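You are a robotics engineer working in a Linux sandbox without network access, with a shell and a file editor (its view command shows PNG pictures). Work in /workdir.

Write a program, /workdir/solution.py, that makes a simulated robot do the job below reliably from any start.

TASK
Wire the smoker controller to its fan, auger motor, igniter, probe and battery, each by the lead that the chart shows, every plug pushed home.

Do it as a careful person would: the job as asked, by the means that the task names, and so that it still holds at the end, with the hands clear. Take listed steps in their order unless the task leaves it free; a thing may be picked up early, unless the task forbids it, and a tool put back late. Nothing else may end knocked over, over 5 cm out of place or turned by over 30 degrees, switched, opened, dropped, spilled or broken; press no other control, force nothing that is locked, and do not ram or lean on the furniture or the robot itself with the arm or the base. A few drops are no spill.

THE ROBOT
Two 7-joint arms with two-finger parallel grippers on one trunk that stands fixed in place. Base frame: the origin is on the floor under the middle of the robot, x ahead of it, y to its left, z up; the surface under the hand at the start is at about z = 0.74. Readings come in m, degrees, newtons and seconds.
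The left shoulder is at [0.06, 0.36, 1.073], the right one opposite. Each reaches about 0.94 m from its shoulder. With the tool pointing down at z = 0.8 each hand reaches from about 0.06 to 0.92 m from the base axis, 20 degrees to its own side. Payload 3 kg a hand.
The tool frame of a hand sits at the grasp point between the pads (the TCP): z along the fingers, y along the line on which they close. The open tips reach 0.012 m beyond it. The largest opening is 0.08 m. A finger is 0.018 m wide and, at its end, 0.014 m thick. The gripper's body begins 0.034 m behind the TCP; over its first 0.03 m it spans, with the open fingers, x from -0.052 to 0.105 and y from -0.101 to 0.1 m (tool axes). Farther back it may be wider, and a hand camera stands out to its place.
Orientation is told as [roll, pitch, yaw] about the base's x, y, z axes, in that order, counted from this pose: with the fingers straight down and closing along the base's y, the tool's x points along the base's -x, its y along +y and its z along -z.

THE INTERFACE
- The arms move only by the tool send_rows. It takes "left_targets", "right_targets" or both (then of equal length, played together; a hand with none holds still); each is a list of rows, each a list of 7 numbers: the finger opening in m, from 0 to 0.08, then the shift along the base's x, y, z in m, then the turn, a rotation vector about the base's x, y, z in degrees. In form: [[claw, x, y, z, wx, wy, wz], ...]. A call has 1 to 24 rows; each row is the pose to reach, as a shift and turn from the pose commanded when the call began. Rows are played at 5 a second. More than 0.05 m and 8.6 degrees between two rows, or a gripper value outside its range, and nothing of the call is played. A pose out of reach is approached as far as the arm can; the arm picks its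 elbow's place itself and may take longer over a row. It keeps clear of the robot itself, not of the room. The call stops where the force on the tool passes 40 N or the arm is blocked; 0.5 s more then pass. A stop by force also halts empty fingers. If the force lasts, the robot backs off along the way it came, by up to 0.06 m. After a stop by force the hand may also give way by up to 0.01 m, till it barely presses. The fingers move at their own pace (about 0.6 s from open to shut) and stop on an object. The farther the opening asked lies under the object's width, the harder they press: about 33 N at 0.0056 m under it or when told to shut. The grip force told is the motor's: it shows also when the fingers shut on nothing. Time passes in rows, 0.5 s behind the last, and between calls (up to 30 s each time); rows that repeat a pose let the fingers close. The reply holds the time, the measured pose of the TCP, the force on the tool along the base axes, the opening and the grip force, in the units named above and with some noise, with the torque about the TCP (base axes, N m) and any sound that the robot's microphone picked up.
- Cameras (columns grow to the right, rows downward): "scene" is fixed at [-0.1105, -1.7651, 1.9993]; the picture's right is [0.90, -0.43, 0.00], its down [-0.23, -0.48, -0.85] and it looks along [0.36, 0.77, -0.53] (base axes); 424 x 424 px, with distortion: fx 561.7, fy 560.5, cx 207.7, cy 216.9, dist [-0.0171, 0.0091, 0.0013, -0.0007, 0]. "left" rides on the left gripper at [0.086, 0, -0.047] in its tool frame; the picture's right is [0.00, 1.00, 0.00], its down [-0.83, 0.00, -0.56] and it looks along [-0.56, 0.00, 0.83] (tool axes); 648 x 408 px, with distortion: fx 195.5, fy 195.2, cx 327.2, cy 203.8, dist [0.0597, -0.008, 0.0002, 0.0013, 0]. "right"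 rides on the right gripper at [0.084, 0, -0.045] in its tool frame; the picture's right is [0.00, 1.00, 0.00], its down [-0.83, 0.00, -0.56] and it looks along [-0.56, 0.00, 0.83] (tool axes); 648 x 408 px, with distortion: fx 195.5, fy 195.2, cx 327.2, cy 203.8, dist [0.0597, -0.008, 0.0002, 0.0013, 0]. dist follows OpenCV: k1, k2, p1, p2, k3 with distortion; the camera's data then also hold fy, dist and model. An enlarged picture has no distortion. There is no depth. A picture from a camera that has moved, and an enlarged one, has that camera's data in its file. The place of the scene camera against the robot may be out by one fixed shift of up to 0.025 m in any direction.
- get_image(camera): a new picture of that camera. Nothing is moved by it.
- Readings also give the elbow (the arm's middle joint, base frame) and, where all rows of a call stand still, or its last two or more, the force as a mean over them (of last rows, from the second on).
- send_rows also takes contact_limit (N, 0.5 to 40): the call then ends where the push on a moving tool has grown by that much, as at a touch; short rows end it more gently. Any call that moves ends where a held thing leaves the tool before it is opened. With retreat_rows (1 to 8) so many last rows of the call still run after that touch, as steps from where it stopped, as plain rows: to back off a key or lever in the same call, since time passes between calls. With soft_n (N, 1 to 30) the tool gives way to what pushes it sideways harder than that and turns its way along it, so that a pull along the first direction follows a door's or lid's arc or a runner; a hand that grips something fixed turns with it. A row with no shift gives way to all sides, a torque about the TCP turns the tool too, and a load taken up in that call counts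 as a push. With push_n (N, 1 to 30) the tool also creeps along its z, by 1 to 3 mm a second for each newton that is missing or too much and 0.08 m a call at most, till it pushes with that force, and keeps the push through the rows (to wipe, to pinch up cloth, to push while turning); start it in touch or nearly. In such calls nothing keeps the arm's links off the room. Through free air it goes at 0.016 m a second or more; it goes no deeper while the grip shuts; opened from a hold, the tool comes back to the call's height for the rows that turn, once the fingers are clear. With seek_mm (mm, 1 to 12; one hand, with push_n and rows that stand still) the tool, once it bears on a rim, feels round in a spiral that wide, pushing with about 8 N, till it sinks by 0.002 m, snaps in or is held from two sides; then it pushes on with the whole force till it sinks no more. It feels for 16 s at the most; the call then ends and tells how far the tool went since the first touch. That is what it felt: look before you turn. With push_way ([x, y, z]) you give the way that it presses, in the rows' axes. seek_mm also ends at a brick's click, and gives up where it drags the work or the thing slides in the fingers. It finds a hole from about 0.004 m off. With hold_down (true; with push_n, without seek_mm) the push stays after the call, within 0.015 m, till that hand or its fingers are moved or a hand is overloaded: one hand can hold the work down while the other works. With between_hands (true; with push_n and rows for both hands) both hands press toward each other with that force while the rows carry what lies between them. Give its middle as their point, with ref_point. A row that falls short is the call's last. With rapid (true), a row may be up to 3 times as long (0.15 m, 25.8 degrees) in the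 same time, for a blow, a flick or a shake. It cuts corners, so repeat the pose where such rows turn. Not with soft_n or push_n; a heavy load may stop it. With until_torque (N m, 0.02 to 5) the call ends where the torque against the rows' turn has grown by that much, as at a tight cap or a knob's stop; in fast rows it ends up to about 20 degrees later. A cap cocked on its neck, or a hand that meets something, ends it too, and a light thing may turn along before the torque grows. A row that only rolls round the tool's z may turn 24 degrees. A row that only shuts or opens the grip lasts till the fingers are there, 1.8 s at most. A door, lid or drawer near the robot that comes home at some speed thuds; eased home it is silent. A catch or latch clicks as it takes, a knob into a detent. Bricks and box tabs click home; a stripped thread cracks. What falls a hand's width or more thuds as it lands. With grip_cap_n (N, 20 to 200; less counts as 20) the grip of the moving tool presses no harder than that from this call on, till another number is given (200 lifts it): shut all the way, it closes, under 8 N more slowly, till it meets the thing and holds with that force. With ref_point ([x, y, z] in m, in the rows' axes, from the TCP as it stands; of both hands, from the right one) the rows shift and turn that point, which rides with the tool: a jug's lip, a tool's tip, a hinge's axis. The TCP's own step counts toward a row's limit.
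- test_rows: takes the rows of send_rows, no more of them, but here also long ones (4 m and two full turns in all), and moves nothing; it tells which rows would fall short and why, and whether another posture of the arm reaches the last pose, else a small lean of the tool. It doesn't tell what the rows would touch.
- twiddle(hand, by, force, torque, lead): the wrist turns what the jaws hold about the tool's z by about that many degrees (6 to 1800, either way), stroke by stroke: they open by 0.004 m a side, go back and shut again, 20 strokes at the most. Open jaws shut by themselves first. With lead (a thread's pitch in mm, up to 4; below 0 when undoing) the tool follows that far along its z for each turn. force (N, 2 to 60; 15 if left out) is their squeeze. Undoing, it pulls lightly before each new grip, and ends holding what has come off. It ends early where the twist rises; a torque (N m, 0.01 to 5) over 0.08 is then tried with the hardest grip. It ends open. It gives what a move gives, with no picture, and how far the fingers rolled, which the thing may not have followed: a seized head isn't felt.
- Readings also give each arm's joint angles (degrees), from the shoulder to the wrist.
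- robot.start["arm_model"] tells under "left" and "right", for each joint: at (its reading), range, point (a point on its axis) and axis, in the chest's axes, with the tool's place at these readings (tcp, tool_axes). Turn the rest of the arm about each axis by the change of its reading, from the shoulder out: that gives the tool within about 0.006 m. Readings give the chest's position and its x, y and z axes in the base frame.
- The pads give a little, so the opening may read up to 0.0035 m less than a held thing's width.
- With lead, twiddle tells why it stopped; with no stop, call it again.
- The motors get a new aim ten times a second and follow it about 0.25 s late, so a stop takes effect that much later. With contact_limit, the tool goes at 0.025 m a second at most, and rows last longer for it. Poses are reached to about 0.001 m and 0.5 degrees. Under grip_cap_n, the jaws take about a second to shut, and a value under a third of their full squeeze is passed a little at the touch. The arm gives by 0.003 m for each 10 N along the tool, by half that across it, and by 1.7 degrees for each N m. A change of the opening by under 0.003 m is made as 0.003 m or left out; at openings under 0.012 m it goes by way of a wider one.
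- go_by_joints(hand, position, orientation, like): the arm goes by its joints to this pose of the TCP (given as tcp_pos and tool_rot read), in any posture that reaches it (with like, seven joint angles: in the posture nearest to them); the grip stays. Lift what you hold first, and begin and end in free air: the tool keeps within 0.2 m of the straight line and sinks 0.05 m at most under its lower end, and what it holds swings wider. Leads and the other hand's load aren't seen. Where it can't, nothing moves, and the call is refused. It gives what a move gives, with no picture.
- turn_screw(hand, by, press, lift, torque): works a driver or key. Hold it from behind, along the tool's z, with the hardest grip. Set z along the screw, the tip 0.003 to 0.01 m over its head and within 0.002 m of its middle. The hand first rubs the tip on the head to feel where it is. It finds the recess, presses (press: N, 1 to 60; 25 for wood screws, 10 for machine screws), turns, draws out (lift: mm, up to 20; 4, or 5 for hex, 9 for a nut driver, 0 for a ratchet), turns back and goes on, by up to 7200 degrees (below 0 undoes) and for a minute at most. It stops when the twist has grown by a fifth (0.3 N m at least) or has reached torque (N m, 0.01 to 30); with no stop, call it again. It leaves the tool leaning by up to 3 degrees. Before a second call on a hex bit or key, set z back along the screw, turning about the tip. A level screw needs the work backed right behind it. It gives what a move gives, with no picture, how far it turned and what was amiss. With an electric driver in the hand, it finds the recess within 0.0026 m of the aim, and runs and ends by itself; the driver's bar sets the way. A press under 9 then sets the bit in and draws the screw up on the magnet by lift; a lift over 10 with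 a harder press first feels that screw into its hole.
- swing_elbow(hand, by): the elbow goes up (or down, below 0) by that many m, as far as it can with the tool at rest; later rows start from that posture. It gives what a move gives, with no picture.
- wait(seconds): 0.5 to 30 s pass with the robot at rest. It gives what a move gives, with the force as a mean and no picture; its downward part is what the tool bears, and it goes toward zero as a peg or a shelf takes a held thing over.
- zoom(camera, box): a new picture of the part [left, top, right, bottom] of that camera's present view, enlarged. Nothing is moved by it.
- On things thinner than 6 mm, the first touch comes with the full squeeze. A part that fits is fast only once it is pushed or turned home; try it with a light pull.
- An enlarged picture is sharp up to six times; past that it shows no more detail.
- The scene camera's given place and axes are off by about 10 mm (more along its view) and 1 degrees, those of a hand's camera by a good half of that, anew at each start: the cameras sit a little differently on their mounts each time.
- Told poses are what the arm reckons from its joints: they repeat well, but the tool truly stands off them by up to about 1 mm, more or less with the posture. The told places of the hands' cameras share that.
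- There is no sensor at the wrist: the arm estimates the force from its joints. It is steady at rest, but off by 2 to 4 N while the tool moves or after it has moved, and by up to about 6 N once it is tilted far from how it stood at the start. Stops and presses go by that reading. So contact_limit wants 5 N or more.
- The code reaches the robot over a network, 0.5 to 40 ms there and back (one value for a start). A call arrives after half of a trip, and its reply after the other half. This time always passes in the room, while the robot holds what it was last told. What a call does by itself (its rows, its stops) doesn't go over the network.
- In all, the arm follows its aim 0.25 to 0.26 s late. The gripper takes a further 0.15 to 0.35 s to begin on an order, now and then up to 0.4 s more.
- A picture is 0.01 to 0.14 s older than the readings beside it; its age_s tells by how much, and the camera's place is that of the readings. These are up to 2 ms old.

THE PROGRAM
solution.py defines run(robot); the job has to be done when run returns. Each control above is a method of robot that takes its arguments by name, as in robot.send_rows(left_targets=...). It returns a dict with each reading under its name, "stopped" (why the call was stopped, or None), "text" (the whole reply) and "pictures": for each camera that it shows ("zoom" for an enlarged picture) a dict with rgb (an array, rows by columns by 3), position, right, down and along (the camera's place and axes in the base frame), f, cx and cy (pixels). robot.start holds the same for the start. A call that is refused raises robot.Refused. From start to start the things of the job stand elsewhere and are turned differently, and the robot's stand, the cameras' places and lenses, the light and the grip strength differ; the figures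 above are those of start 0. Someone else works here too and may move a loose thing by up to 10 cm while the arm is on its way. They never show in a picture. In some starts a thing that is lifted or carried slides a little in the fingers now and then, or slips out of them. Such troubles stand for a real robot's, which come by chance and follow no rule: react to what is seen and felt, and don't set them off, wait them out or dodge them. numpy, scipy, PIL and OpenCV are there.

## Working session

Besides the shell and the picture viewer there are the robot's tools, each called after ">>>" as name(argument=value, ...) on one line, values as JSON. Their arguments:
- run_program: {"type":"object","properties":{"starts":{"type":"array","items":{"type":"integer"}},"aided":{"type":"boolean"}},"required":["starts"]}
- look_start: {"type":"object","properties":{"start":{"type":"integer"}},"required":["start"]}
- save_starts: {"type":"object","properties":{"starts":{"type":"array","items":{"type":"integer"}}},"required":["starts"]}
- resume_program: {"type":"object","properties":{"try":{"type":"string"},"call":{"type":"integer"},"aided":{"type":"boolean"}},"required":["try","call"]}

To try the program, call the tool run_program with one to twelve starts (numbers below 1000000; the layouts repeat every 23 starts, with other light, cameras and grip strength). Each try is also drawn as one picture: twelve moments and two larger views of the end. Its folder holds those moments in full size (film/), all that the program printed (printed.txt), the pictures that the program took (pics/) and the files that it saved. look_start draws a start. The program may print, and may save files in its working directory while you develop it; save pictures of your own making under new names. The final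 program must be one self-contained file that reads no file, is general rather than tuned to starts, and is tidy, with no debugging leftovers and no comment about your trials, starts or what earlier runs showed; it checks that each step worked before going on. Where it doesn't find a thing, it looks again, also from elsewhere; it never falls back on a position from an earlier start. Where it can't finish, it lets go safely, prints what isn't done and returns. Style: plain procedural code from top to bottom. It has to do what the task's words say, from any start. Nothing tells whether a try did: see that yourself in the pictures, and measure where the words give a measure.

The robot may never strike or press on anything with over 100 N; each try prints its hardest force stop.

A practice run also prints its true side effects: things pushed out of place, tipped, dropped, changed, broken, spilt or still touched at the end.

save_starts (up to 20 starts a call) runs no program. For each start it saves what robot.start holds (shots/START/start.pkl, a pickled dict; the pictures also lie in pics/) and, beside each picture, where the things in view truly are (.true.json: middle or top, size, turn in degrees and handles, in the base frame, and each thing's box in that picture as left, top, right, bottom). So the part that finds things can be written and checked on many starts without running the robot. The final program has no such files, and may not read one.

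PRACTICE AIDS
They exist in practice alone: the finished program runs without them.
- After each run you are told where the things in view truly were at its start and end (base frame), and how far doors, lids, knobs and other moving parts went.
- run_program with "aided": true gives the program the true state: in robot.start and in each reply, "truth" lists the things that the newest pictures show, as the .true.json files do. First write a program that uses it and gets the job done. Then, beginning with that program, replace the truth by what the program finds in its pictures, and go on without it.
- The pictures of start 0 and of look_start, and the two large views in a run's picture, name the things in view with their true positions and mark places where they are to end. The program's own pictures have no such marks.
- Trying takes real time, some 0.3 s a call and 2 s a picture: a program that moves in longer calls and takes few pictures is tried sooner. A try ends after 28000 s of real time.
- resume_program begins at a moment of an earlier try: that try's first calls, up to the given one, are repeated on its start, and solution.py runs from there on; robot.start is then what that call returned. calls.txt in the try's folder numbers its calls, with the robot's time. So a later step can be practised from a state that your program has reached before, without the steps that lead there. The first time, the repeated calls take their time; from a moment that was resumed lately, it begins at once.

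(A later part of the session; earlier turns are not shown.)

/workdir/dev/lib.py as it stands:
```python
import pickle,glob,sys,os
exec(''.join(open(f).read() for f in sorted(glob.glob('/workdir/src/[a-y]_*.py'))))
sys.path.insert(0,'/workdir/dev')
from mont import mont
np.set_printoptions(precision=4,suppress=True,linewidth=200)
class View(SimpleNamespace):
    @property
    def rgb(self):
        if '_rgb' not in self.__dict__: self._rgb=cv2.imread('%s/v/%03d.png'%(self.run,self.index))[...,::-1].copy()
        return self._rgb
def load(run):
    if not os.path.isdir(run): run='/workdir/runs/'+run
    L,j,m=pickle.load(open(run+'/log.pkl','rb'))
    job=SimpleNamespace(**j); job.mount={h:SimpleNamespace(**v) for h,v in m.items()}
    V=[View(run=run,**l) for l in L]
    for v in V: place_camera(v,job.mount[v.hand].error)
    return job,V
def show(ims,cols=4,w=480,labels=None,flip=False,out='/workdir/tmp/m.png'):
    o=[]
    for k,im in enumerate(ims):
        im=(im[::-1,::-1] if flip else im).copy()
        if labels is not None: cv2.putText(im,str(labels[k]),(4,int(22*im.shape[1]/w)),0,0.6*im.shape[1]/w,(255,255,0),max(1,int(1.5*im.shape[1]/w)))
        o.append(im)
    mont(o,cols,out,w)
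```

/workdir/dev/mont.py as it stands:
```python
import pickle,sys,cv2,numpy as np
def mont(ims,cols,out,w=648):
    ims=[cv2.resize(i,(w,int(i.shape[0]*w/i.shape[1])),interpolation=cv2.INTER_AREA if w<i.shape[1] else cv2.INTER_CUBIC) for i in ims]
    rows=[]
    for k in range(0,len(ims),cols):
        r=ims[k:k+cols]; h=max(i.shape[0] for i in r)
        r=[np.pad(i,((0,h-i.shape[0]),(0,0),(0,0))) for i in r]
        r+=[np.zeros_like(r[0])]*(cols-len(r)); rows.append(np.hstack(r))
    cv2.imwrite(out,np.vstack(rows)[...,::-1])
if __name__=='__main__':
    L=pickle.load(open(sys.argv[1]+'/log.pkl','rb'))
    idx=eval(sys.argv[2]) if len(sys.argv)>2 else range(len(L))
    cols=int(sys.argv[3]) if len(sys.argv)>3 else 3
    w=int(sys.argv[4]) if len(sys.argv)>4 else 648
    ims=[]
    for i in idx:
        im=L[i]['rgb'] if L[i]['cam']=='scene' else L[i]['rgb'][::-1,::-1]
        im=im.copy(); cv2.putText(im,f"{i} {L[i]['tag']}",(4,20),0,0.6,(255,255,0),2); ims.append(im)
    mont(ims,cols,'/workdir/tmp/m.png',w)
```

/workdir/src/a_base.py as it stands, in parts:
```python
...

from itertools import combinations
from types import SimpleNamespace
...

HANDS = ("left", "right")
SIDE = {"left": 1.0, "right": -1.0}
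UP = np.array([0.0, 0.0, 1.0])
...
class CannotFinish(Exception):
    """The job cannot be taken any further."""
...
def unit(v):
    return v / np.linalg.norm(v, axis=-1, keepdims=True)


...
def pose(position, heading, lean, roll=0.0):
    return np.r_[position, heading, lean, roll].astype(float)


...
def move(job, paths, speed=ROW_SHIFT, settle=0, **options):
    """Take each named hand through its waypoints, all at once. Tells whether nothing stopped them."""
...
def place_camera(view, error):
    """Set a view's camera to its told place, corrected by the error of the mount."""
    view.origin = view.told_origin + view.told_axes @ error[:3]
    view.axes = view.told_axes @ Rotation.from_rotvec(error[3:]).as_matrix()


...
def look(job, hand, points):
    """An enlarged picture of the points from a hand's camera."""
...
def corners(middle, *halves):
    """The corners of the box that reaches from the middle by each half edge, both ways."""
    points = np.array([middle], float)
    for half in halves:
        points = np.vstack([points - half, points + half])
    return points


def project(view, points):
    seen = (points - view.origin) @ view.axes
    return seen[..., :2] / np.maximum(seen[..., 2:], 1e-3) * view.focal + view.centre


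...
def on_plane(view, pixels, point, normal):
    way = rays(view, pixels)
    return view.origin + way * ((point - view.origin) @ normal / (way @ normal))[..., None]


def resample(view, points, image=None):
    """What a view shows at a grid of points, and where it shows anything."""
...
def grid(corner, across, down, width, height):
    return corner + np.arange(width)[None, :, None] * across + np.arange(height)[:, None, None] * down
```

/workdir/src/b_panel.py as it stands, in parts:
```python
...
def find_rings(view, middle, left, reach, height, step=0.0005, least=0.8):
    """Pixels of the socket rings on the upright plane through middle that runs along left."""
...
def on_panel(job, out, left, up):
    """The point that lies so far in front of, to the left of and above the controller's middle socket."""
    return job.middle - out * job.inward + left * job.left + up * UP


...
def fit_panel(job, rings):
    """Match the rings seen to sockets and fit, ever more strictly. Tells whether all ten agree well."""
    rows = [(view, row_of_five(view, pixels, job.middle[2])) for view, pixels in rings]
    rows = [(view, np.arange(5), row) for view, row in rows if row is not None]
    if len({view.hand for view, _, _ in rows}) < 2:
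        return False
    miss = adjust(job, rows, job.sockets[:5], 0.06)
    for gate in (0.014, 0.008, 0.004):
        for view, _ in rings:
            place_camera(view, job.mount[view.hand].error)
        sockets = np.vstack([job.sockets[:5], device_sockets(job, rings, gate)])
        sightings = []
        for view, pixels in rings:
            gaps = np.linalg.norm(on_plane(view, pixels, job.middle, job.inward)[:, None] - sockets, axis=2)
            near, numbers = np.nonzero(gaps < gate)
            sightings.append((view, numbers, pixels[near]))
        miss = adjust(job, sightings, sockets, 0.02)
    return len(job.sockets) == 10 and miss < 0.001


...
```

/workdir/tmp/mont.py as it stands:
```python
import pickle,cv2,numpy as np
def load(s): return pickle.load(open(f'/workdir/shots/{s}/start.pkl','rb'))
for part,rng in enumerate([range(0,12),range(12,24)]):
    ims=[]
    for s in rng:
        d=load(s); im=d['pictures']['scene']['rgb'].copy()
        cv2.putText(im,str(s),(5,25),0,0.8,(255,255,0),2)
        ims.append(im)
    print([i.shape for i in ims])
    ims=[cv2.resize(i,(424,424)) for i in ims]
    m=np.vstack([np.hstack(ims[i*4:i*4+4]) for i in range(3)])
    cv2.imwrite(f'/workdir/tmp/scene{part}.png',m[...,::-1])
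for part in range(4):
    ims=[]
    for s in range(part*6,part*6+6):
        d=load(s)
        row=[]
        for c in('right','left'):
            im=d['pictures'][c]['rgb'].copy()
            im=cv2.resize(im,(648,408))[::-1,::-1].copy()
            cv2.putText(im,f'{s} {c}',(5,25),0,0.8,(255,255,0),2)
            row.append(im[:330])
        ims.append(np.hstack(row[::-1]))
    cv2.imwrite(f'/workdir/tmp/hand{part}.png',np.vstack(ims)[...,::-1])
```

View /workdir/tmp/m.png

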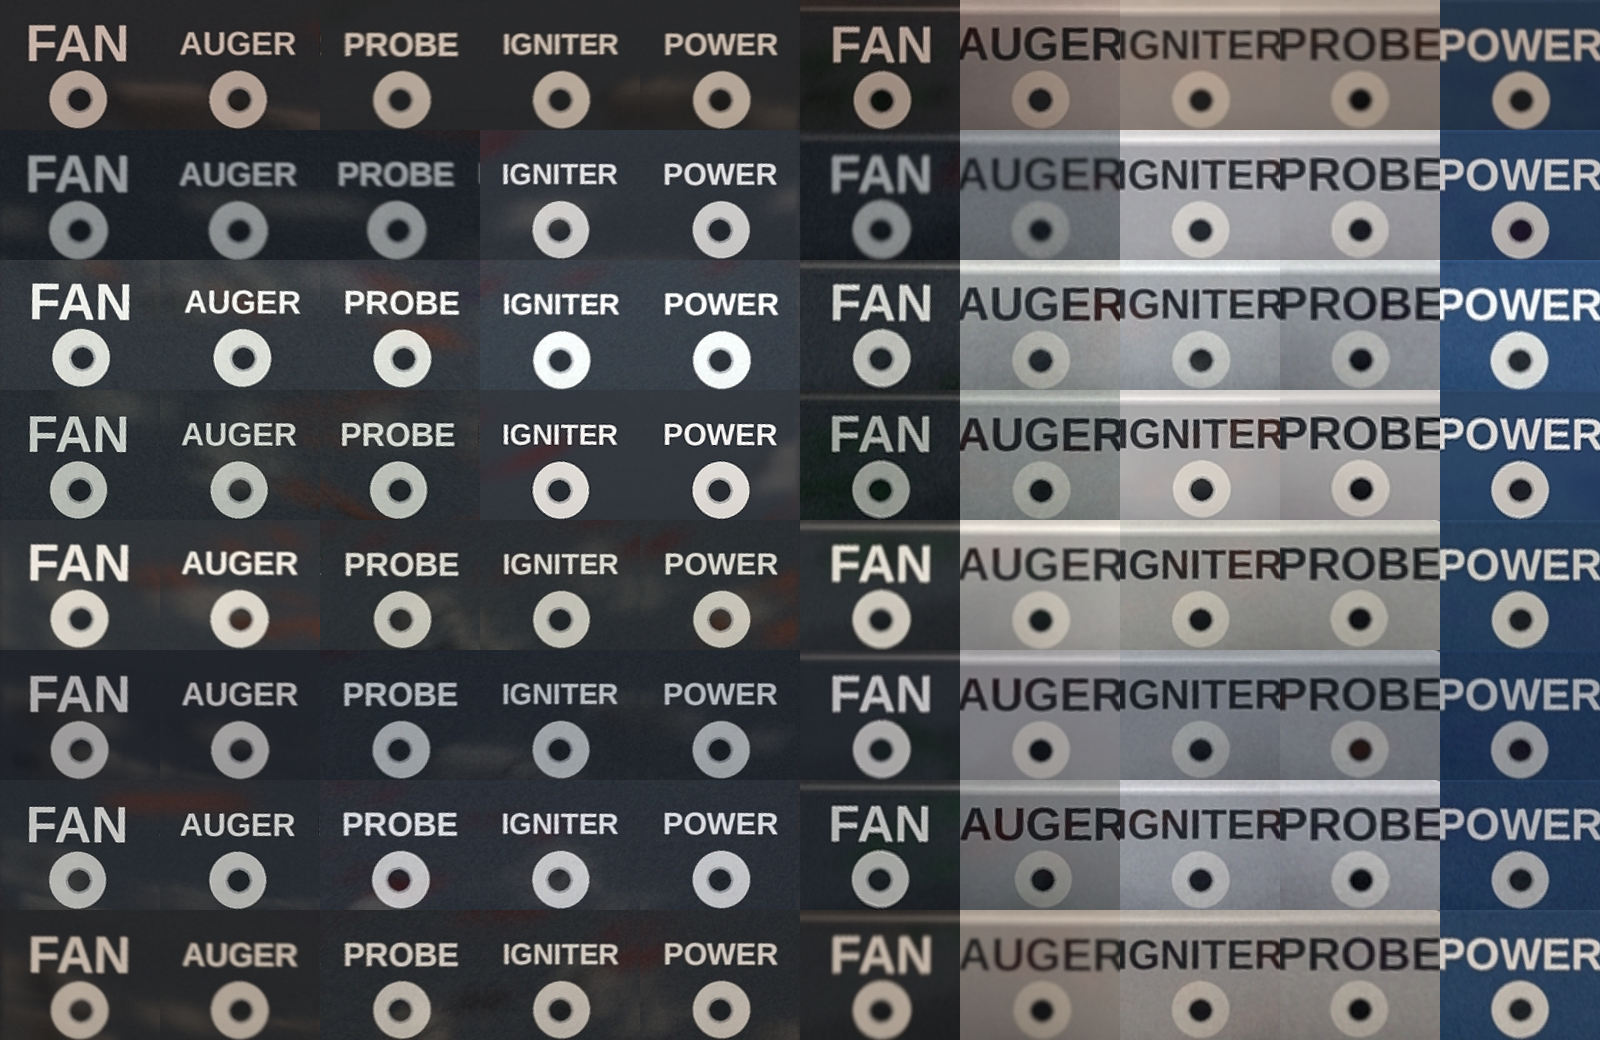

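View /workdir/tmp/m2.png

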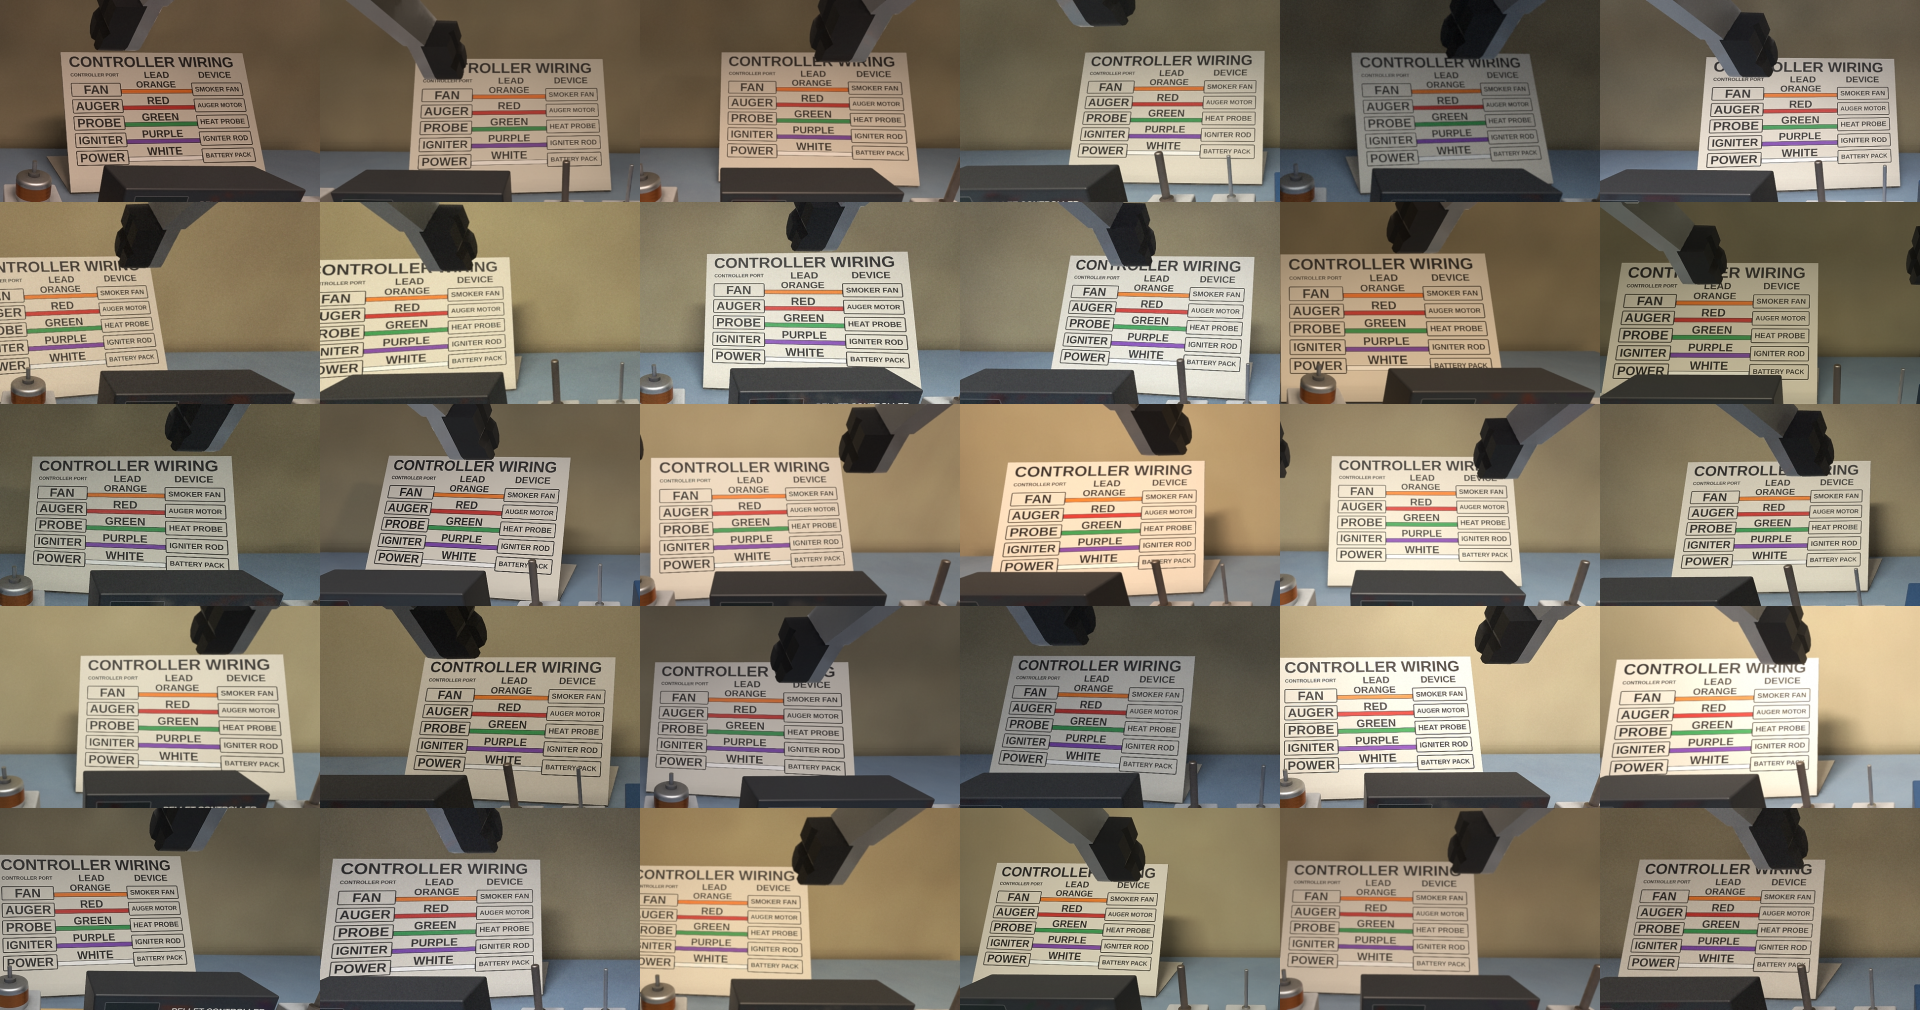

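```bash
cd /workdir; cat > src/c_chart.py <<'E'
# ---------------------------------------------------------------- labels and chart

def word_scores(image, heights):
    """How well each port's name, light on dark or dark on light, fits somewhere in a picture."""
    grey = cv2.GaussianBlur(image.astype(np.float32).mean(axis=2), (0, 0), 1.2)
    scores = np.zeros(len(PORTS))
    for number, word in enumerate(PORTS):
        canvas = cv2.putText(np.zeros((80, 400), np.uint8), word, (10, 62), cv2.FONT_HERSHEY_SIMPLEX, 2, 255, 7)
        x, y, width, height = cv2.boundingRect(canvas)
        for size, stretch in product(heights, np.arange(0.9, 1.32, 0.04)):
            shape = cv2.resize(canvas[y:y + height, x:x + width].astype(np.float32),
                               (int(size * stretch * width / height), size), interpolation=cv2.INTER_AREA)
            shape = cv2.GaussianBlur(np.pad(shape, ((2, 2), (4, 4))), (0, 0), 1.2)
            if shape.shape[1] < grey.shape[1]:
                fit = np.abs(cv2.matchTemplate(grey, shape, cv2.TM_CCOEFF_NORMED)).max()
                scores[number] = max(scores[number], fit)
    return scores


def match_words(scores):
    """For each port, the picture that shows its name; None if a name is not clearly there."""
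    ports, pictures = linear_sum_assignment(-np.transpose(scores))
    return pictures if np.asarray(scores)[pictures, ports].min() > 0.55 else None


def read_labels(job, views):
    """For each port, the numbers of the controller's socket and of the device's socket with its name."""
    scores = []
    for socket in job.sockets:
        plane = grid(socket + job.left * 0.032 + UP * 0.025, -job.left * 0.0005, -UP * 0.0005, 128, 34)
        showing = sorted((view for view in views if resample(view, plane)[1].all()),
                         key=lambda view: np.linalg.norm(socket - view.origin) / view.focal
                         / (unit(socket - view.origin) @ job.inward) ** 2)
        scores.append(np.max([word_scores(resample(view, plane)[0], range(13, 24, 2)) for view in showing[:2]], axis=0))
    controller, devices = match_words(scores[:5]), match_words(scores[5:])
    if controller is None or devices is None:
        raise CannotFinish("the labels of the sockets could not be read")
    return [[int(a), int(b) + 5] for a, b in zip(controller, devices)]


def chroma(ratio):
    """The tint of a colour that is given as a ratio to its ground, as a complex number."""
    return ratio @ np.exp(2j * np.pi / 3 * np.arange(3)) / np.maximum(ratio.sum(axis=-1), 0.3)


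def find_bars(image):
    """The left and right ends of the chart's coloured bars in an upright picture, from top to bottom."""
    smooth = cv2.GaussianBlur(image, (0, 0), 1.0)
    tint = np.abs(chroma((smooth + 6.0) / (cv2.medianBlur(smooth, 41) + 6.0)))
    labels, _ = ndimage.label(cv2.morphologyEx(np.uint8(tint > 0.13), cv2.MORPH_OPEN, np.ones((2, 7), np.uint8)))
    bars = []
    for number, (rows, columns) in enumerate(ndimage.find_objects(labels), 1):
        y, x = np.nonzero(labels[rows, columns] == number)
        if 60 < x.max() < 300 and 0.015 < len(x) / x.max() ** 2 < 0.12:
            ends = np.array([0, x.max()])
            bars.append(np.c_[ends + columns.start, np.polyval(np.polyfit(x, y, 1), ends) + rows.start])
    stacks = [[bar for bar in bars if (np.abs(bar - other) < (other[1, 0] - other[0, 0]) * np.array([0.1, 0.8])).all()]
              for other in bars]
    return np.array(sorted(max(stacks, key=len, default=[]), key=lambda bar: bar[0, 1]))


def chart_colours(image):
    """For each port, the colour of the bar beside its name, as a ratio to the paper; or None."""
    bars = find_bars(image)
    if len(bars) < 3:
        return None
    gaps = np.diff(bars[:, :, 1].mean(axis=1))
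    rows = np.r_[0, np.cumsum(np.round(gaps / max(gaps.min(), 5)))]
    flat = np.array([[(120 + 160 * end, 34 * (row + 2.5)) for end in (0, 1)] for row in rows])
    mapping = cv2.findHomography(bars.reshape(-1, 2), flat.reshape(-1, 2))[0]
    if mapping is None:
        return None
    strips = cv2.warpPerspective(image, mapping, (280, 34 * 9), borderMode=cv2.BORDER_REPLICATE).reshape(9, 34, 280, 3)
    found = match_words([word_scores(strip[:, :124], range(13, 20, 2)) for strip in strips])
    if found is None or np.ptp(found) != len(PORTS) - 1:
        return None
    paper = np.median(strips[found, :8, 124:136], axis=(0, 1, 2))
    return [(np.median(strips[row, 16:19, 130:270], axis=(0, 1)) + 1) / (paper + 1) for row in found]


def read_chart(job):
    """Look behind the panel, from several places if need be, and read the colour of each port's lead."""
    for out, aside, up in ((0.17, 0.2, 0.28), (0.12, 0.16, 0.33), (0.2, 0.3, 0.25)):
        move(job, {hand: [pose(on_panel(job, out, aside * side, up), job.ahead, 35)] for hand, side in SIDE.items()},
             settle=1)
        for offset, hand in product((0.06, 0.26, -0.14, 0.46, -0.34), HANDS):
            middle = on_panel(job, -0.28, offset, 0.1)
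            view = look(job, hand, corners(middle, job.left * 0.3, UP * 0.17))
            plane = grid(middle + job.left * 0.3 + UP * 0.17, -job.left * 0.001, -UP * 0.001, 600, 340)
            colours = chart_colours(resample(view, plane)[0])
            if colours is not None:
                return colours
    raise CannotFinish("the chart could not be read")


E
python3 - <<'E'
import re
s=open('/workdir/src/a_base.py').read()
s=s.replace("from itertools import combinations","from itertools import combinations, product")
s=s.replace('HANDS = ("left", "right")','PORTS = ("FAN", "AUGER", "IGNITER", "PROBE", "POWER")\nHANDS = ("left", "right")')
open('/workdir/src/a_base.py','w').write(s)
E
cat > tmp/t4.py <<'E'
exec(open('/workdir/dev/lib.py').read())
import time
_mw=match_words
def match_words(sc):
    sc=np.array(sc); p,q=linear_sum_assignment(-sc.T); best=sc[q,p]
    o=sc.copy(); o[q,p]=0
    print('   [%.2f m%.2f]'%(best.min(),(best-o[q].max(axis=1)).min()),end='')
    return _mw(sc)
for r in sorted(glob.glob('/workdir/runs/00[89]_start*')):
    job,V=load(r); t=time.time()
    print(r[-7:],end='')
    try: print(read_labels(job,[v for v in V if v.tag=='calibrate']),end='')
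    except CannotFinish as e: print(e,end='')
    for view in [v for v in V if v.tag=='run'][:2]:
        middle=on_panel(job,-0.28,0,0.1)
        plane = grid(middle + job.left * 0.3 + UP * 0.17, -job.left * 0.001, -UP * 0.001, 600, 340)
        c=chart_colours(resample(view,plane)[0])
        print(None if c is None else np.round(np.degrees(np.angle(chroma(np.array(c))))).astype(int),end='')
    print(' %.1f'%(time.time()-t))
print(np.array(c))
E
python3 tmp/t4.py
```

```text
_start0   [0.92 m0.22]   [0.89 m0.27][[0, 5], [1, 6], [3, 7], [2, 8], [4, 9]]None   [0.85 m0.23][  22    0  -95  137 -137] 3.3
_start1   [0.92 m0.20]   [0.59 m0.05][[0, 5], [1, 6], [3, 7], [2, 8], [4, 9]]   [0.84 m0.19][  23    0  -95  137 -141]   [0.85 m0.22][  23    0  -95  138 -141] 3.8
_start5   [0.91 m0.22]   [0.88 m0.26][[0, 5], [1, 6], [3, 7], [2, 8], [4, 9]]   [0.84 m0.21][  23    0  -94  139 -139]   [0.85 m0.22][  22    0  -95  139 -145] 3.7
start11   [0.92 m0.19]   [0.90 m0.27][[0, 5], [1, 6], [3, 7], [2, 8], [4, 9]]   [0.54 m-0.06]None   [0.50 m-0.09]None 3.7
start13   [0.92 m0.21]   [0.89 m0.27][[0, 5], [1, 6], [3, 7], [2, 8], [4, 9]]   [0.84 m0.22][  24    0  -93  138 -133]   [0.85 m0.22][  25    0  -93  139 -136] 3.7
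start14   [0.92 m0.20]   [0.88 m0.26][[0, 5], [1, 6], [3, 7], [2, 8], [4, 9]]   [0.81 m0.21][  24    1  -94  136 -139]   [0.56 m-0.11][ 24   1 -94 137 113] 3.7
start16   [0.91 m0.22]   [0.88 m0.28][[0, 5], [1, 6], [3, 7], [2, 8], [4, 9]]   [0.84 m0.18][  23   -1  -95  139 -138]   [0.85 m0.23][  24    0  -94  139 -141] 3.8
start17   [0.92 m0.21]   [0.89 m0.28][[0, 5], [1, 6], [3, 7], [2, 8], [4, 9]]   [0.85 m0.20][  24    0  -93  137 -139]   [0.57 m-0.09][ 28   1 -90 136 120] 3.8
start19   [0.92 m0.21]   [0.90 m0.28][[0, 5], [1, 6], [3, 7], [2, 8], [4, 9]]   [0.85 m0.20][  25    0  -94  139 -138]   [0.85 m0.22][  25    0  -94  139 -135] 3.8
_start2   [0.92 m0.21]   [0.88 m0.26][[0, 5], [1, 6], [3, 7], [2, 8], [4, 9]]   [0.85 m0.19][  24    1  -94  138 -135]   [0.85 m0.20][  25    0  -94  138 -134] 3.7
start21   [0.91 m0.22]   [0.88 m0.24][[0, 5], [1, 6], [3, 7], [2, 8], [4, 9]]   [0.85 m0.19][  22    0  -96  139 -137]   [0.85 m0.21][  24    0  -95  141 -140] 3.6
_start3   [0.92 m0.21]   [0.88 m0.27][[0, 5], [1, 6], [3, 7], [2, 8], [4, 9]]   [0.82 m0.19][  28    1  -91  136 -139]   [0.58 m-0.03][  29    1  -90  136 -136] 3.8
_start4   [0.93 m0.22]   [0.87 m0.26][[0, 5], [1, 6], [3, 7], [2, 8], [4, 9]]   [0.79 m0.16][  22   -1  -95  139 -132]   [0.67 m0.06][  22    0  -95  139 -139] 4.1
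_start7   [0.92 m0.21]   [0.88 m0.26][[0, 5], [1, 6], [3, 7], [2, 8], [4, 9]]   [0.66 m0.02][  23    0  -95  137 -143]None 3.5
_start9   [0.93 m0.20]   [0.89 m0.28][[0, 5], [1, 6], [3, 7], [2, 8], [4, 9]]   [0.85 m0.20][  22    0  -95  137 -143]None 3.5
None
```

```bash
cd /workdir; cat > tmp/t5.py <<'E'
exec(open('/workdir/dev/lib.py').read())
ims=[]
for r,k in (('008_start0',0),('009_start7',1),('009_start9',1),('009_start3',1)):
    job,V=load(r)
    view=[v for v in V if v.tag=='run'][k]
    middle=on_panel(job,-0.28,0,0.1)
    plane = grid(middle + job.left * 0.3 + UP * 0.17, -job.left * 0.001, -UP * 0.001, 600, 340)
    im=resample(view,plane)[0]
    for b in find_bars(im): cv2.line(im,tuple(b[0].astype(int)),tuple(b[1].astype(int)),(0,255,255),1)
    ims.append(im)
job,V=load('008_start1'); views=[v for v in V if v.tag=='calibrate']
rows=[]
for socket in job.sockets[5:]:
        plane = grid(socket + job.left * 0.032 + UP * 0.025, -job.left * 0.0005, -UP * 0.0005, 128, 34)
        showing = sorted((view for view in views if resample(view, plane)[1].all()),
                         key=lambda view: np.linalg.norm(socket - view.origin) / view.focal
                         / (unit(socket - view.origin) @ job.inward) ** 2)
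        rows.append(np.hstack([resample(v,plane)[0] for v in (showing*4)[:4]]))
ims.append(np.vstack(rows))
show(ims,cols=3,w=520)
E
python3 tmp/t5.py
```

```text
(no output)
```

View /workdir/tmp/m.png

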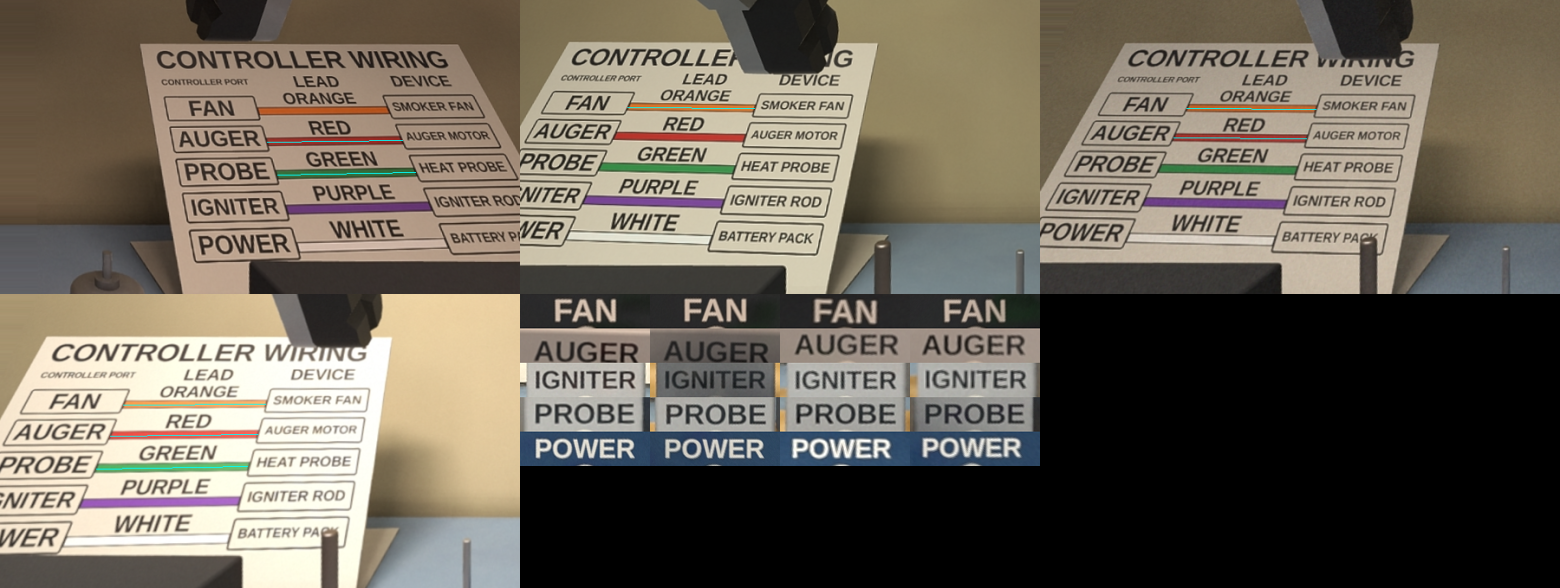

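```bash
cd /workdir; sed -i 's/np.array(\[0.1, 0.8\])/np.array([0.35, 0.9])/; s/min() > 0.55 else/min() > 0.7 else/; s/showing\[:2\]/showing[:3]/' src/c_chart.py; python3 tmp/t4.py | cut -c1-170; cat > tmp/t6.py <<'E'
exec(open('/workdir/dev/lib.py').read())
for r in sorted(glob.glob('/workdir/runs/00[89]_start*')):
    job,V=load(r)
    d=job.sockets-job.middle
    print(r[-7:],np.round(job.middle*1000,1),'%.2f'%job.ahead,np.round(d@job.inward*1000,1),np.round(d[5:]@job.left*1000,1))
E
python3 tmp/t6.py
```

```text
_start0   [0.93 m0.22]   [0.89 m0.27][[0, 5], [1, 6], [3, 7], [2, 8], [4, 9]]   [0.86 m0.22][  24    1  -94  138 -132]   [0.85 m0.23][  22    0  -95  137 -137] 5.0
_start1   [0.92 m0.19]   [0.89 m0.28][[0, 5], [1, 6], [3, 7], [2, 8], [4, 9]]   [0.84 m0.19][  23    0  -95  137 -141]   [0.86 m0.22][  23    0  -96  138 -140] 4.8
_start5   [0.93 m0.22]   [0.88 m0.26][[0, 5], [1, 6], [3, 7], [2, 8], [4, 9]]   [0.85 m0.20][  23    0  -95  139 -139]   [0.85 m0.22][  22    0  -95  139 -145] 4.8
start11   [0.92 m0.20]   [0.90 m0.27][[0, 5], [1, 6], [3, 7], [2, 8], [4, 9]]   [0.54 m-0.06]None   [0.50 m-0.09]None 4.8
start13   [0.92 m0.22]   [0.90 m0.26][[0, 5], [1, 6], [3, 7], [2, 8], [4, 9]]   [0.84 m0.21][  24    0  -94  138 -133]   [0.86 m0.21][  25    0  -93  139 -137] 4.9
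start14   [0.92 m0.21]   [0.88 m0.26][[0, 5], [1, 6], [3, 7], [2, 8], [4, 9]]   [0.80 m0.19][  24    1  -94  136 -142]   [0.56 m-0.11]None 4.9
start16   [0.91 m0.22]   [0.88 m0.27][[0, 5], [1, 6], [3, 7], [2, 8], [4, 9]]   [0.84 m0.18][  23   -1  -95  139 -138]   [0.86 m0.21][  24    0  -94  139 -141] 4.8
start17   [0.92 m0.20]   [0.89 m0.27][[0, 5], [1, 6], [3, 7], [2, 8], [4, 9]]   [0.85 m0.20][  24    0  -93  137 -139]   [0.57 m-0.09]None 4.7
start19   [0.92 m0.21]   [0.90 m0.27][[0, 5], [1, 6], [3, 7], [2, 8], [4, 9]]   [0.85 m0.20][  25    0  -94  139 -138]   [0.85 m0.21][  25    0  -94  139 -137] 4.6
_start2   [0.92 m0.20]   [0.89 m0.27][[0, 5], [1, 6], [3, 7], [2, 8], [4, 9]]   [0.85 m0.19][  24    1  -94  138 -135]   [0.85 m0.21][  25    0  -94  138 -134] 4.6
start21   [0.92 m0.22]   [0.88 m0.25][[0, 5], [1, 6], [3, 7], [2, 8], [4, 9]]   [0.85 m0.19][  22    0  -96  139 -137]   [0.84 m0.19][  24    0  -96  141 -135] 4.7
_start3   [0.93 m0.21]   [0.89 m0.27][[0, 5], [1, 6], [3, 7], [2, 8], [4, 9]]   [0.82 m0.19][  28    1  -91  136 -139]   [0.58 m-0.03]None 4.9
_start4   [0.93 m0.24]   [0.87 m0.26][[0, 5], [1, 6], [3, 7], [2, 8], [4, 9]]   [0.79 m0.16][  22   -1  -95  139 -132]   [0.67 m0.06]None 4.9
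_start7   [0.93 m0.19]   [0.88 m0.26][[0, 5], [1, 6], [3, 7], [2, 8], [4, 9]]   [0.66 m0.02]None   [0.56 m0.04]None 5.0
_start9   [0.93 m0.20]   [0.89 m0.28][[0, 5], [1, 6], [3, 7], [2, 8], [4, 9]]   [0.85 m0.20][  22    0  -95  137 -143]   [0.81 m0.17][  24    0  -94  139 -140] 5.0
[[1.0595 0.578  0.2452]
 [0.8973 0.289  0.2839]
 [0.6054 0.3757 0.8968]
 [0.2973 0.7283 0.4387]
 [1.173  1.2023 1.2581]]
_start0 [790.  -50.3 785.5] -0.10 [ 0.4  0.2 -0.1 -0.2 -0.4 -0.4 -0.  -0.2 -0.  -0.1] [ 346.4  216.1 -189.  -273.5 -370.2]
_start1 [788.2 101.  786.8] -0.46 [-0.6 -0.4 -0.1  0.4  0.7  2.8  3.8  2.1  3.2  2. ] [ 346.7  213.4 -188.4 -273.2 -369.6]
_start5 [790.1  47.8 785.4] -0.06 [ 0.6  0.3 -0.1 -0.2 -0.6 -0.5 -0.4 -0.2 -0.2 -0.2] [ 348.   217.4 -189.5 -274.3 -371.3]
start11 [789.6  -0.1 786.1] 0.09 [ 0.1 -0.  -0.   0.  -0.1 -0.2  0.1 -0.2 -0.1  0.1] [ 345.4  215.5 -189.8 -274.4 -371.1]
start13 [788.8  50.3 785.5] -0.10 [-0.   0.1  0.1 -0.1 -0.1  0.9  1.1  0.6  0.8  0.9] [ 346.1  215.5 -190.4 -275.8 -373.4]
start14 [789.7 -51.4 786. ] 0.06 [ 0.4  0.2  0.  -0.2 -0.4  0.3  0.4  0.5  0.4  0.3] [ 347.1  216.3 -188.8 -273.5 -370.2]
start16 [789.4  50.5 786.7] -0.13 [ 0.  -0.   0.1 -0.1 -0.   0.9  0.9  0.8  0.8  0.7] [ 345.1  214.6 -188.7 -273.8 -371.3]
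start17 [790.8 147.7 784.5] -0.02 [ 0.5  0.  -0.5  0.1 -0.1 -1.1 -0.9 -0.5 -0.7 -1. ] [ 348.8  218.1 -190.1 -274.8 -371.3]
start19 [788.4 148.2 786. ] -0.37 [ 0.3  0.1 -0.1 -0.1 -0.2  0.9  0.5  0.2  0.6  1. ] [ 346.2  215.6 -188.8 -273.  -369.2]
_start2 [790.6 100.  785.4] 0.16 [ 0.1  0.1 -0.1 -0.1 -0.1 -0.3 -0.2 -0.  -0.2 -0.2] [ 345.5  215.4 -189.6 -274.6 -371.5]
start21 [789.3  -0.5 786.1] -0.18 [ 0.1  0.1  0.  -0.1 -0.2  0.1  0.2  0.   0.1  0.2] [ 345.6  215.3 -189.3 -273.9 -370.4]
_start3 [790.3  98.7 785.5] -0.12 [ 0.3  0.1 -0.  -0.2 -0.2 -0.4 -0.2 -0.2 -0.2 -0.2] [ 348.   216.9 -189.6 -274.2 -370.7]
_start4 [788.9  50.6 786.3] -0.13 [-0.4 -0.2  0.   0.2  0.3  0.2  0.3  0.1  0.1  0.1] [ 344.3  214.5 -190.1 -275.1 -372. ]
_start7 [788.6  51.1 784.7] -0.16 [-0.4 -0.1 -0.1  0.3  0.4 -0.   0.5 -0.2 -0.1  0.3] [ 345.9  215.2 -190.8 -275.7 -372.8]
_start9 [789.6 100.4 785.8] -0.06 [-0.1 -0.1 -0.   0.1  0.2  0.6  0.5  0.3  0.4  0.4] [ 344.1  213.9 -189.  -273.8 -370.6]
```

```bash
cd /workdir; cat > tmp/t7.py <<'E'
exec(open('/workdir/dev/lib.py').read())
for r in ('008_start1','009_start17','009_start2'):
    job,V=load(r); print(r,{h:np.round(m.error*1000,1) for h,m in job.mount.items()})
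    out=[]
    for v in [v for v in V if v.tag=='calibrate']:
        P=[]
        for aside,reach in ((0,0.12),(0.3*SIDE[v.hand],0.18)):
            pass
        px=find_rings(v,job.middle,job.left,0.45,0.04)
        p=on_plane(v,px,job.middle,job.inward); g=np.linalg.norm(p[:,None]-job.sockets,axis=2); n,k=np.nonzero(g<0.008)
        d=(p[n]-job.sockets[k])*1000
        out.append('%d%s n%d (%.1f %.1f)'%(v.index,v.hand[0],len(n),*(d.mean(axis=0)[1:] if len(n) else (0,0))))
    print(' | '.join(out))
E
python3 tmp/t7.py; sed -n 1,40p runs/008_start1/calls.txt | cut -c1-200
```

```text
008_start1 {'left': array([ -9.2,  -4. ,   9.8, -27.1,  10.8,  17.7]), 'right': array([-6.4, -8. , 12.4, -9.3,  1.9, 10.1])}
3l n5 (0.5 0.2) | 4l n2 (0.2 1.8) | 5r n5 (0.2 -0.0) | 6r n3 (0.1 1.4) | 7l n2 (-3.0 -0.6) | 8l n2 (-0.2 2.3) | 9r n4 (-0.6 0.3) | 10r n3 (0.4 1.6) | 11l n0 (0.0 0.0) | 12l n2 (-1.6 0.1) | 13r n3 (-0.1 0.3) | 14r n3 (1.5 1.8) | 15l n0 (0.0 0.0) | 16l n2 (-1.1 -0.9) | 17r n2 (-0.8 0.1) | 18r n3 (1.5 1.1) | 19l n5 (-0.4 -0.1) | 20l n3 (-0.7 1.0) | 21r n5 (0.7 -0.1) | 22r n3 (0.2 0.9)
009_start17 {'left': array([ 0.9,  1. , -4.2,  0.9, -9.1, -0.2]), 'right': array([-2.5, -3.7,  1.1, -8.2, 18.8,  2.5])}
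3l n5 (1.3 0.1) | 4l n2 (0.5 -0.7) | 5r n5 (0.0 -0.0) | 6r n3 (-0.5 -0.3) | 7l n3 (-0.5 -0.3) | 8l n2 (0.1 -1.0) | 9r n4 (0.4 -0.5) | 10r n3 (-0.1 -1.0) | 11l n3 (-0.2 -0.3) | 12l n2 (0.7 -0.9) | 13r n4 (0.3 -0.2) | 14r n3 (-0.1 -0.4) | 15l n3 (0.4 0.3) | 16l n2 (0.5 -0.1) | 17r n3 (-0.1 0.0) | 18r n3 (-0.3 -0.1) | 19l n5 (-0.1 0.4) | 20l n3 (-0.3 -0.2) | 21r n5 (-0.4 -0.0) | 22r n4 (-0.1 -0.3)
009_start2 {'left': array([ 6.5, -4.3, -0.9,  0.9,  6.7,  8. ]), 'right': array([-9.1, -0.4,  6.8,  5.5,  2.1,  1.4])}
3l n5 (0.2 -0.0) | 4l n2 (0.2 -0.0) | 5r n5 (0.2 -0.0) | 6r n3 (0.2 0.1) | 7l n4 (-1.1 -0.5) | 8l n2 (0.1 -0.4) | 9r n4 (-0.0 -0.1) | 10r n3 (-0.2 -0.3) | 11l n3 (0.1 0.1) | 12l n2 (0.1 -0.0) | 13r n3 (0.1 -0.0) | 14r n3 (-0.0 -0.2) | 15l n2 (0.0 0.3) | 16l n2 (-0.0 0.1) | 17r n3 (-0.0 -0.1) | 18r n3 (-0.1 -0.2) | 19l n5 (0.1 0.0) | 20l n3 (0.1 -0.2) | 21r n5 (-0.2 -0.0) | 22r n3 (-0.1 -0.1)
1 1.8 s send_rows
2 1.8 s zoom
3 1.9 s zoom
4 1.9 s zoom
5 3.7 s send_rows
6 3.7 s zoom
7 3.7 s zoom
8 3.8 s zoom
9 3.9 s zoom
10 5.4 s send_rows
11 5.4 s zoom
12 5.5 s zoom
13 5.6 s zoom
14 5.6 s zoom
15 7.4 s send_rows
16 7.4 s zoom
17 7.5 s zoom
18 7.5 s zoom
19 7.6 s zoom
20 9.3 s send_rows
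21 9.4 s zoom
22 9.4 s zoom
23 9.5 s zoom
24 9.5 s zoom
25 11.5 s send_rows
26 11.5 s zoom
27 11.6 s zoom
28 11.6 s zoom
29 11.7 s zoom
30 14.4 s send_rows
31 14.4 s zoom
32 14.5 s zoom
33 14.5 s zoom
34 14.6 s zoom
```

```bash
cd /workdir; cat > tmp/t8.py <<'E'
exec(open('/workdir/dev/lib.py').read())
job,V=load('008_start1')
ims=[]
for v in V[3:23]:
    if v.hand!='left': continue
    im=v.rgb.copy()
    px=find_rings(v,job.middle,job.left,0.45,0.04)
    for p in px: cv2.circle(im,tuple(p.astype(int)),9,(0,255,0),1)
    for p in project(v,job.sockets): cv2.drawMarker(im,tuple(np.clip(p,-999,999).astype(int).tolist()),(255,0,0),0,8)
    ims.append(im); print(v.index,v.aim,v.told_origin)
show(ims,cols=4,w=400,flip=True,labels=[v.index for v in V[3:23] if v.hand=='left'])
E
python3 tmp/t8.py
```

```text
3 [  0.6389   0.3268   0.9173 -25.1458  30.       0.    ] [0.5507 0.3684 0.9172]
4 [  0.6389   0.3268   0.9173 -25.1458  30.       0.    ] [0.5503 0.3688 0.9171]
7 [  0.6689   0.3167   0.9073 -30.1458   5.       0.    ] [0.592  0.3619 0.9486]
8 [  0.6689   0.3167   0.9073 -30.1458   5.       0.    ] [0.592  0.3621 0.9487]
11 [ 0.6789  0.3167  0.8973 -0.1458 10.     22.    ] [0.5861 0.3051 0.928 ]
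12 [ 0.6789  0.3167  0.8973 -0.1458 10.     22.    ] [0.5861 0.3051 0.928 ]
15 [ 0.6889  0.3366  0.8673 14.8542 30.      0.    ] [0.5948 0.3106 0.8668]
16 [ 0.6889  0.3366  0.8673 14.8542 30.      0.    ] [0.5947 0.3108 0.8668]
19 [  0.6489   0.3268   0.8973 -20.1458  28.     -22.    ] [0.5575 0.3612 0.9007]
20 [  0.6489   0.3268   0.8973 -20.1458  28.     -22.    ] [0.5575 0.361  0.9007]
```

View /workdir/tmp/m.png

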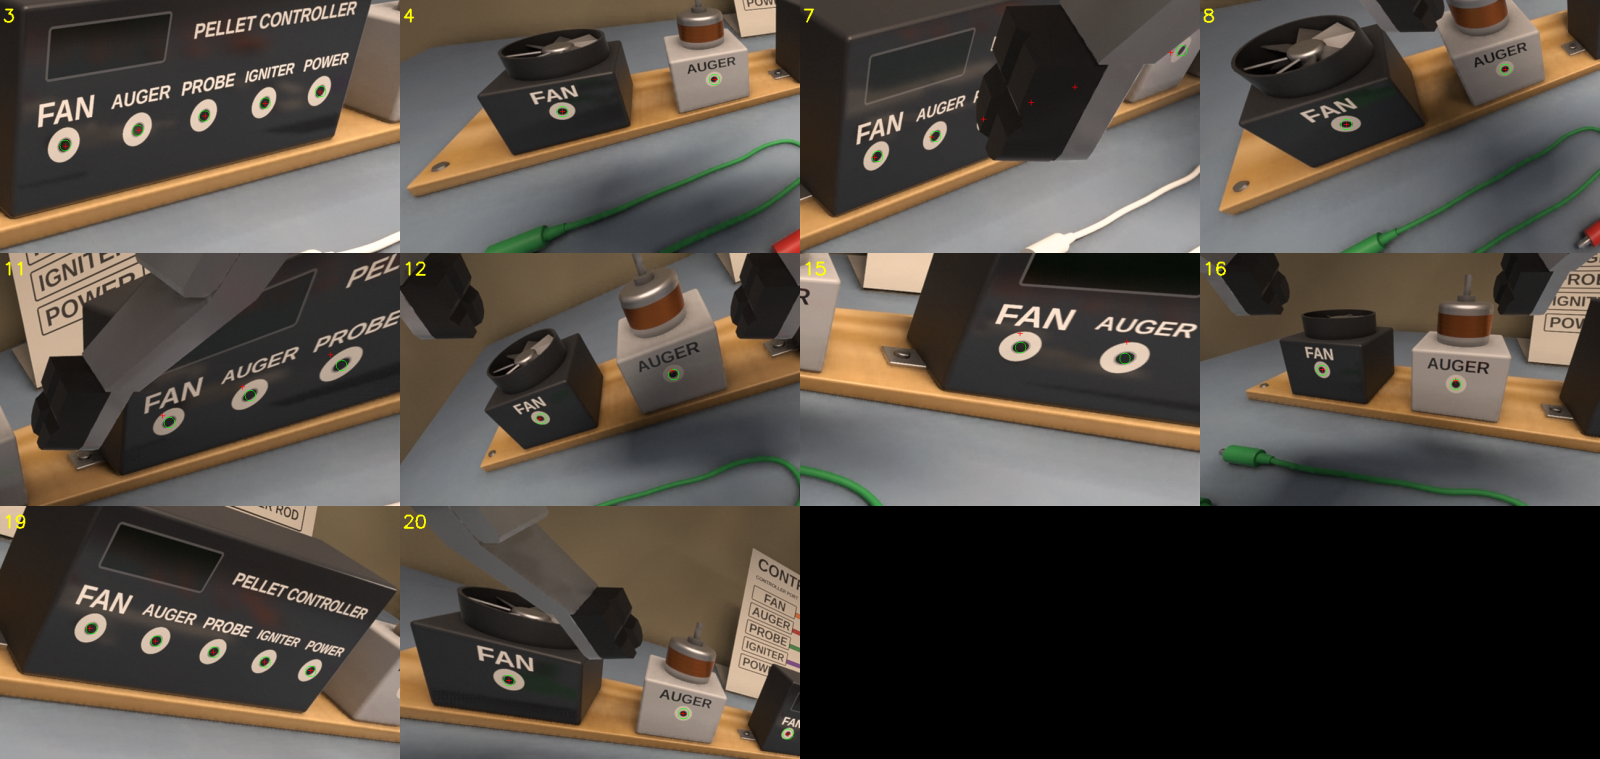

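```bash
cd /workdir; cat > tmp/t9.py <<'E'
exec(open('/workdir/dev/lib.py').read())
import inspect
src=open('/workdir/src/b_panel.py').read()
exec(src.replace("(0.014, 0.008, 0.004)","(0.018, 0.016, 0.01, 0.005)"))
_adj=adjust
def adjust(job,s,so,c):
    m=_adj(job,s,so,c); print('  n%d miss %.2f'%(sum(len(x[1]) for x in s),m*1000),end=''); return m
for r in ('008_start1','008_start5','009_start17','009_start13','009_start19'):
    job,V=load(r)
    C=[v for v in V if v.tag=='calibrate']
    rings=[(v,find_rings(v,job.middle,job.left,0.45,0.04)) for v in C]
    for h in HANDS: job.mount[h].error=np.zeros(6)
    for v in C: place_camera(v,np.zeros(6))
    print(r,fit_panel(job,rings))
    d=job.sockets-job.middle
    print(np.round(job.middle*1000,1),'%.2f'%job.ahead,np.round(d@job.inward*1000,1),{h:np.round(m.error*1000,1) for h,m in job.mount.items()})
E
python3 tmp/t9.py
```

```text
  n20 miss 0.06  n63 miss 0.66  n63 miss 0.66  n63 miss 0.66  n63 miss 0.66008_start1 True
[788.8 100.3 787.2] -0.21 [-0.2 -0.1  0.1  0.1  0.1  2.1  2.1  0.5  1.6  2.3] {'left': array([-8.1,  5.9, 10.3,  5.7,  5.3,  0.7]), 'right': array([-6.8, -6.9, 12.6, -7.9,  1.1,  9.6])}
  n20 miss 0.08  n62 miss 0.27  n62 miss 0.27  n62 miss 0.27  n62 miss 0.27008_start5 True
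[790.1  47.8 785.5] -0.07 [ 0.6  0.2 -0.1 -0.2 -0.5 -0.5 -0.4 -0.2 -0.2 -0.2] {'left': array([  2.1,  -0.5,   4.2,  -2.9, -10.3,   2. ]), 'right': array([-4.3,  5.1, -4.1, -5. , -2.3, -5. ])}
  n20 miss 0.10  n67 miss 0.48  n67 miss 0.48  n67 miss 0.48  n67 miss 0.48009_start17 True
[790.8 147.8 784.4] -0.01 [ 0.5  0.  -0.5  0.1 -0.1 -1.1 -1.1 -0.6 -0.8 -1. ] {'left': array([ 0.8,  0.9, -4.3,  0.8, -8.7, -0.3]), 'right': array([-2.5, -3.8,  1.1, -8.3, 18.7,  2.5])}
  n20 miss 0.04  n65 miss 0.53  n65 miss 0.53  n65 miss 0.53  n65 miss 0.53009_start13 True
[788.7  50.2 785.7] -0.06 [ 0.1  0.1  0.1 -0.1 -0.2  0.6  0.6  0.2  0.6  0.6] {'left': array([ 0.3, -5.7, -2.9,  0.7,  4.5, 10.6]), 'right': array([  4.3,  -1.9, -11.4,   0.2,   2.1,  -3.2])}
  n20 miss 0.09  n65 miss 0.43  n65 miss 0.43  n65 miss 0.43  n65 miss 0.43009_start19 True
[788.4 148.3 786. ] -0.38 [ 0.2  0.1 -0.1 -0.  -0.2  0.9  0.6  0.2  0.6  1. ] {'left': array([  0.3,   1.9, -12.3,   4.5,  -4.2,   4.9]), 'right': array([ 0.7,  1.6, -4.5, -1.4, -3.9,  9.5])}
```

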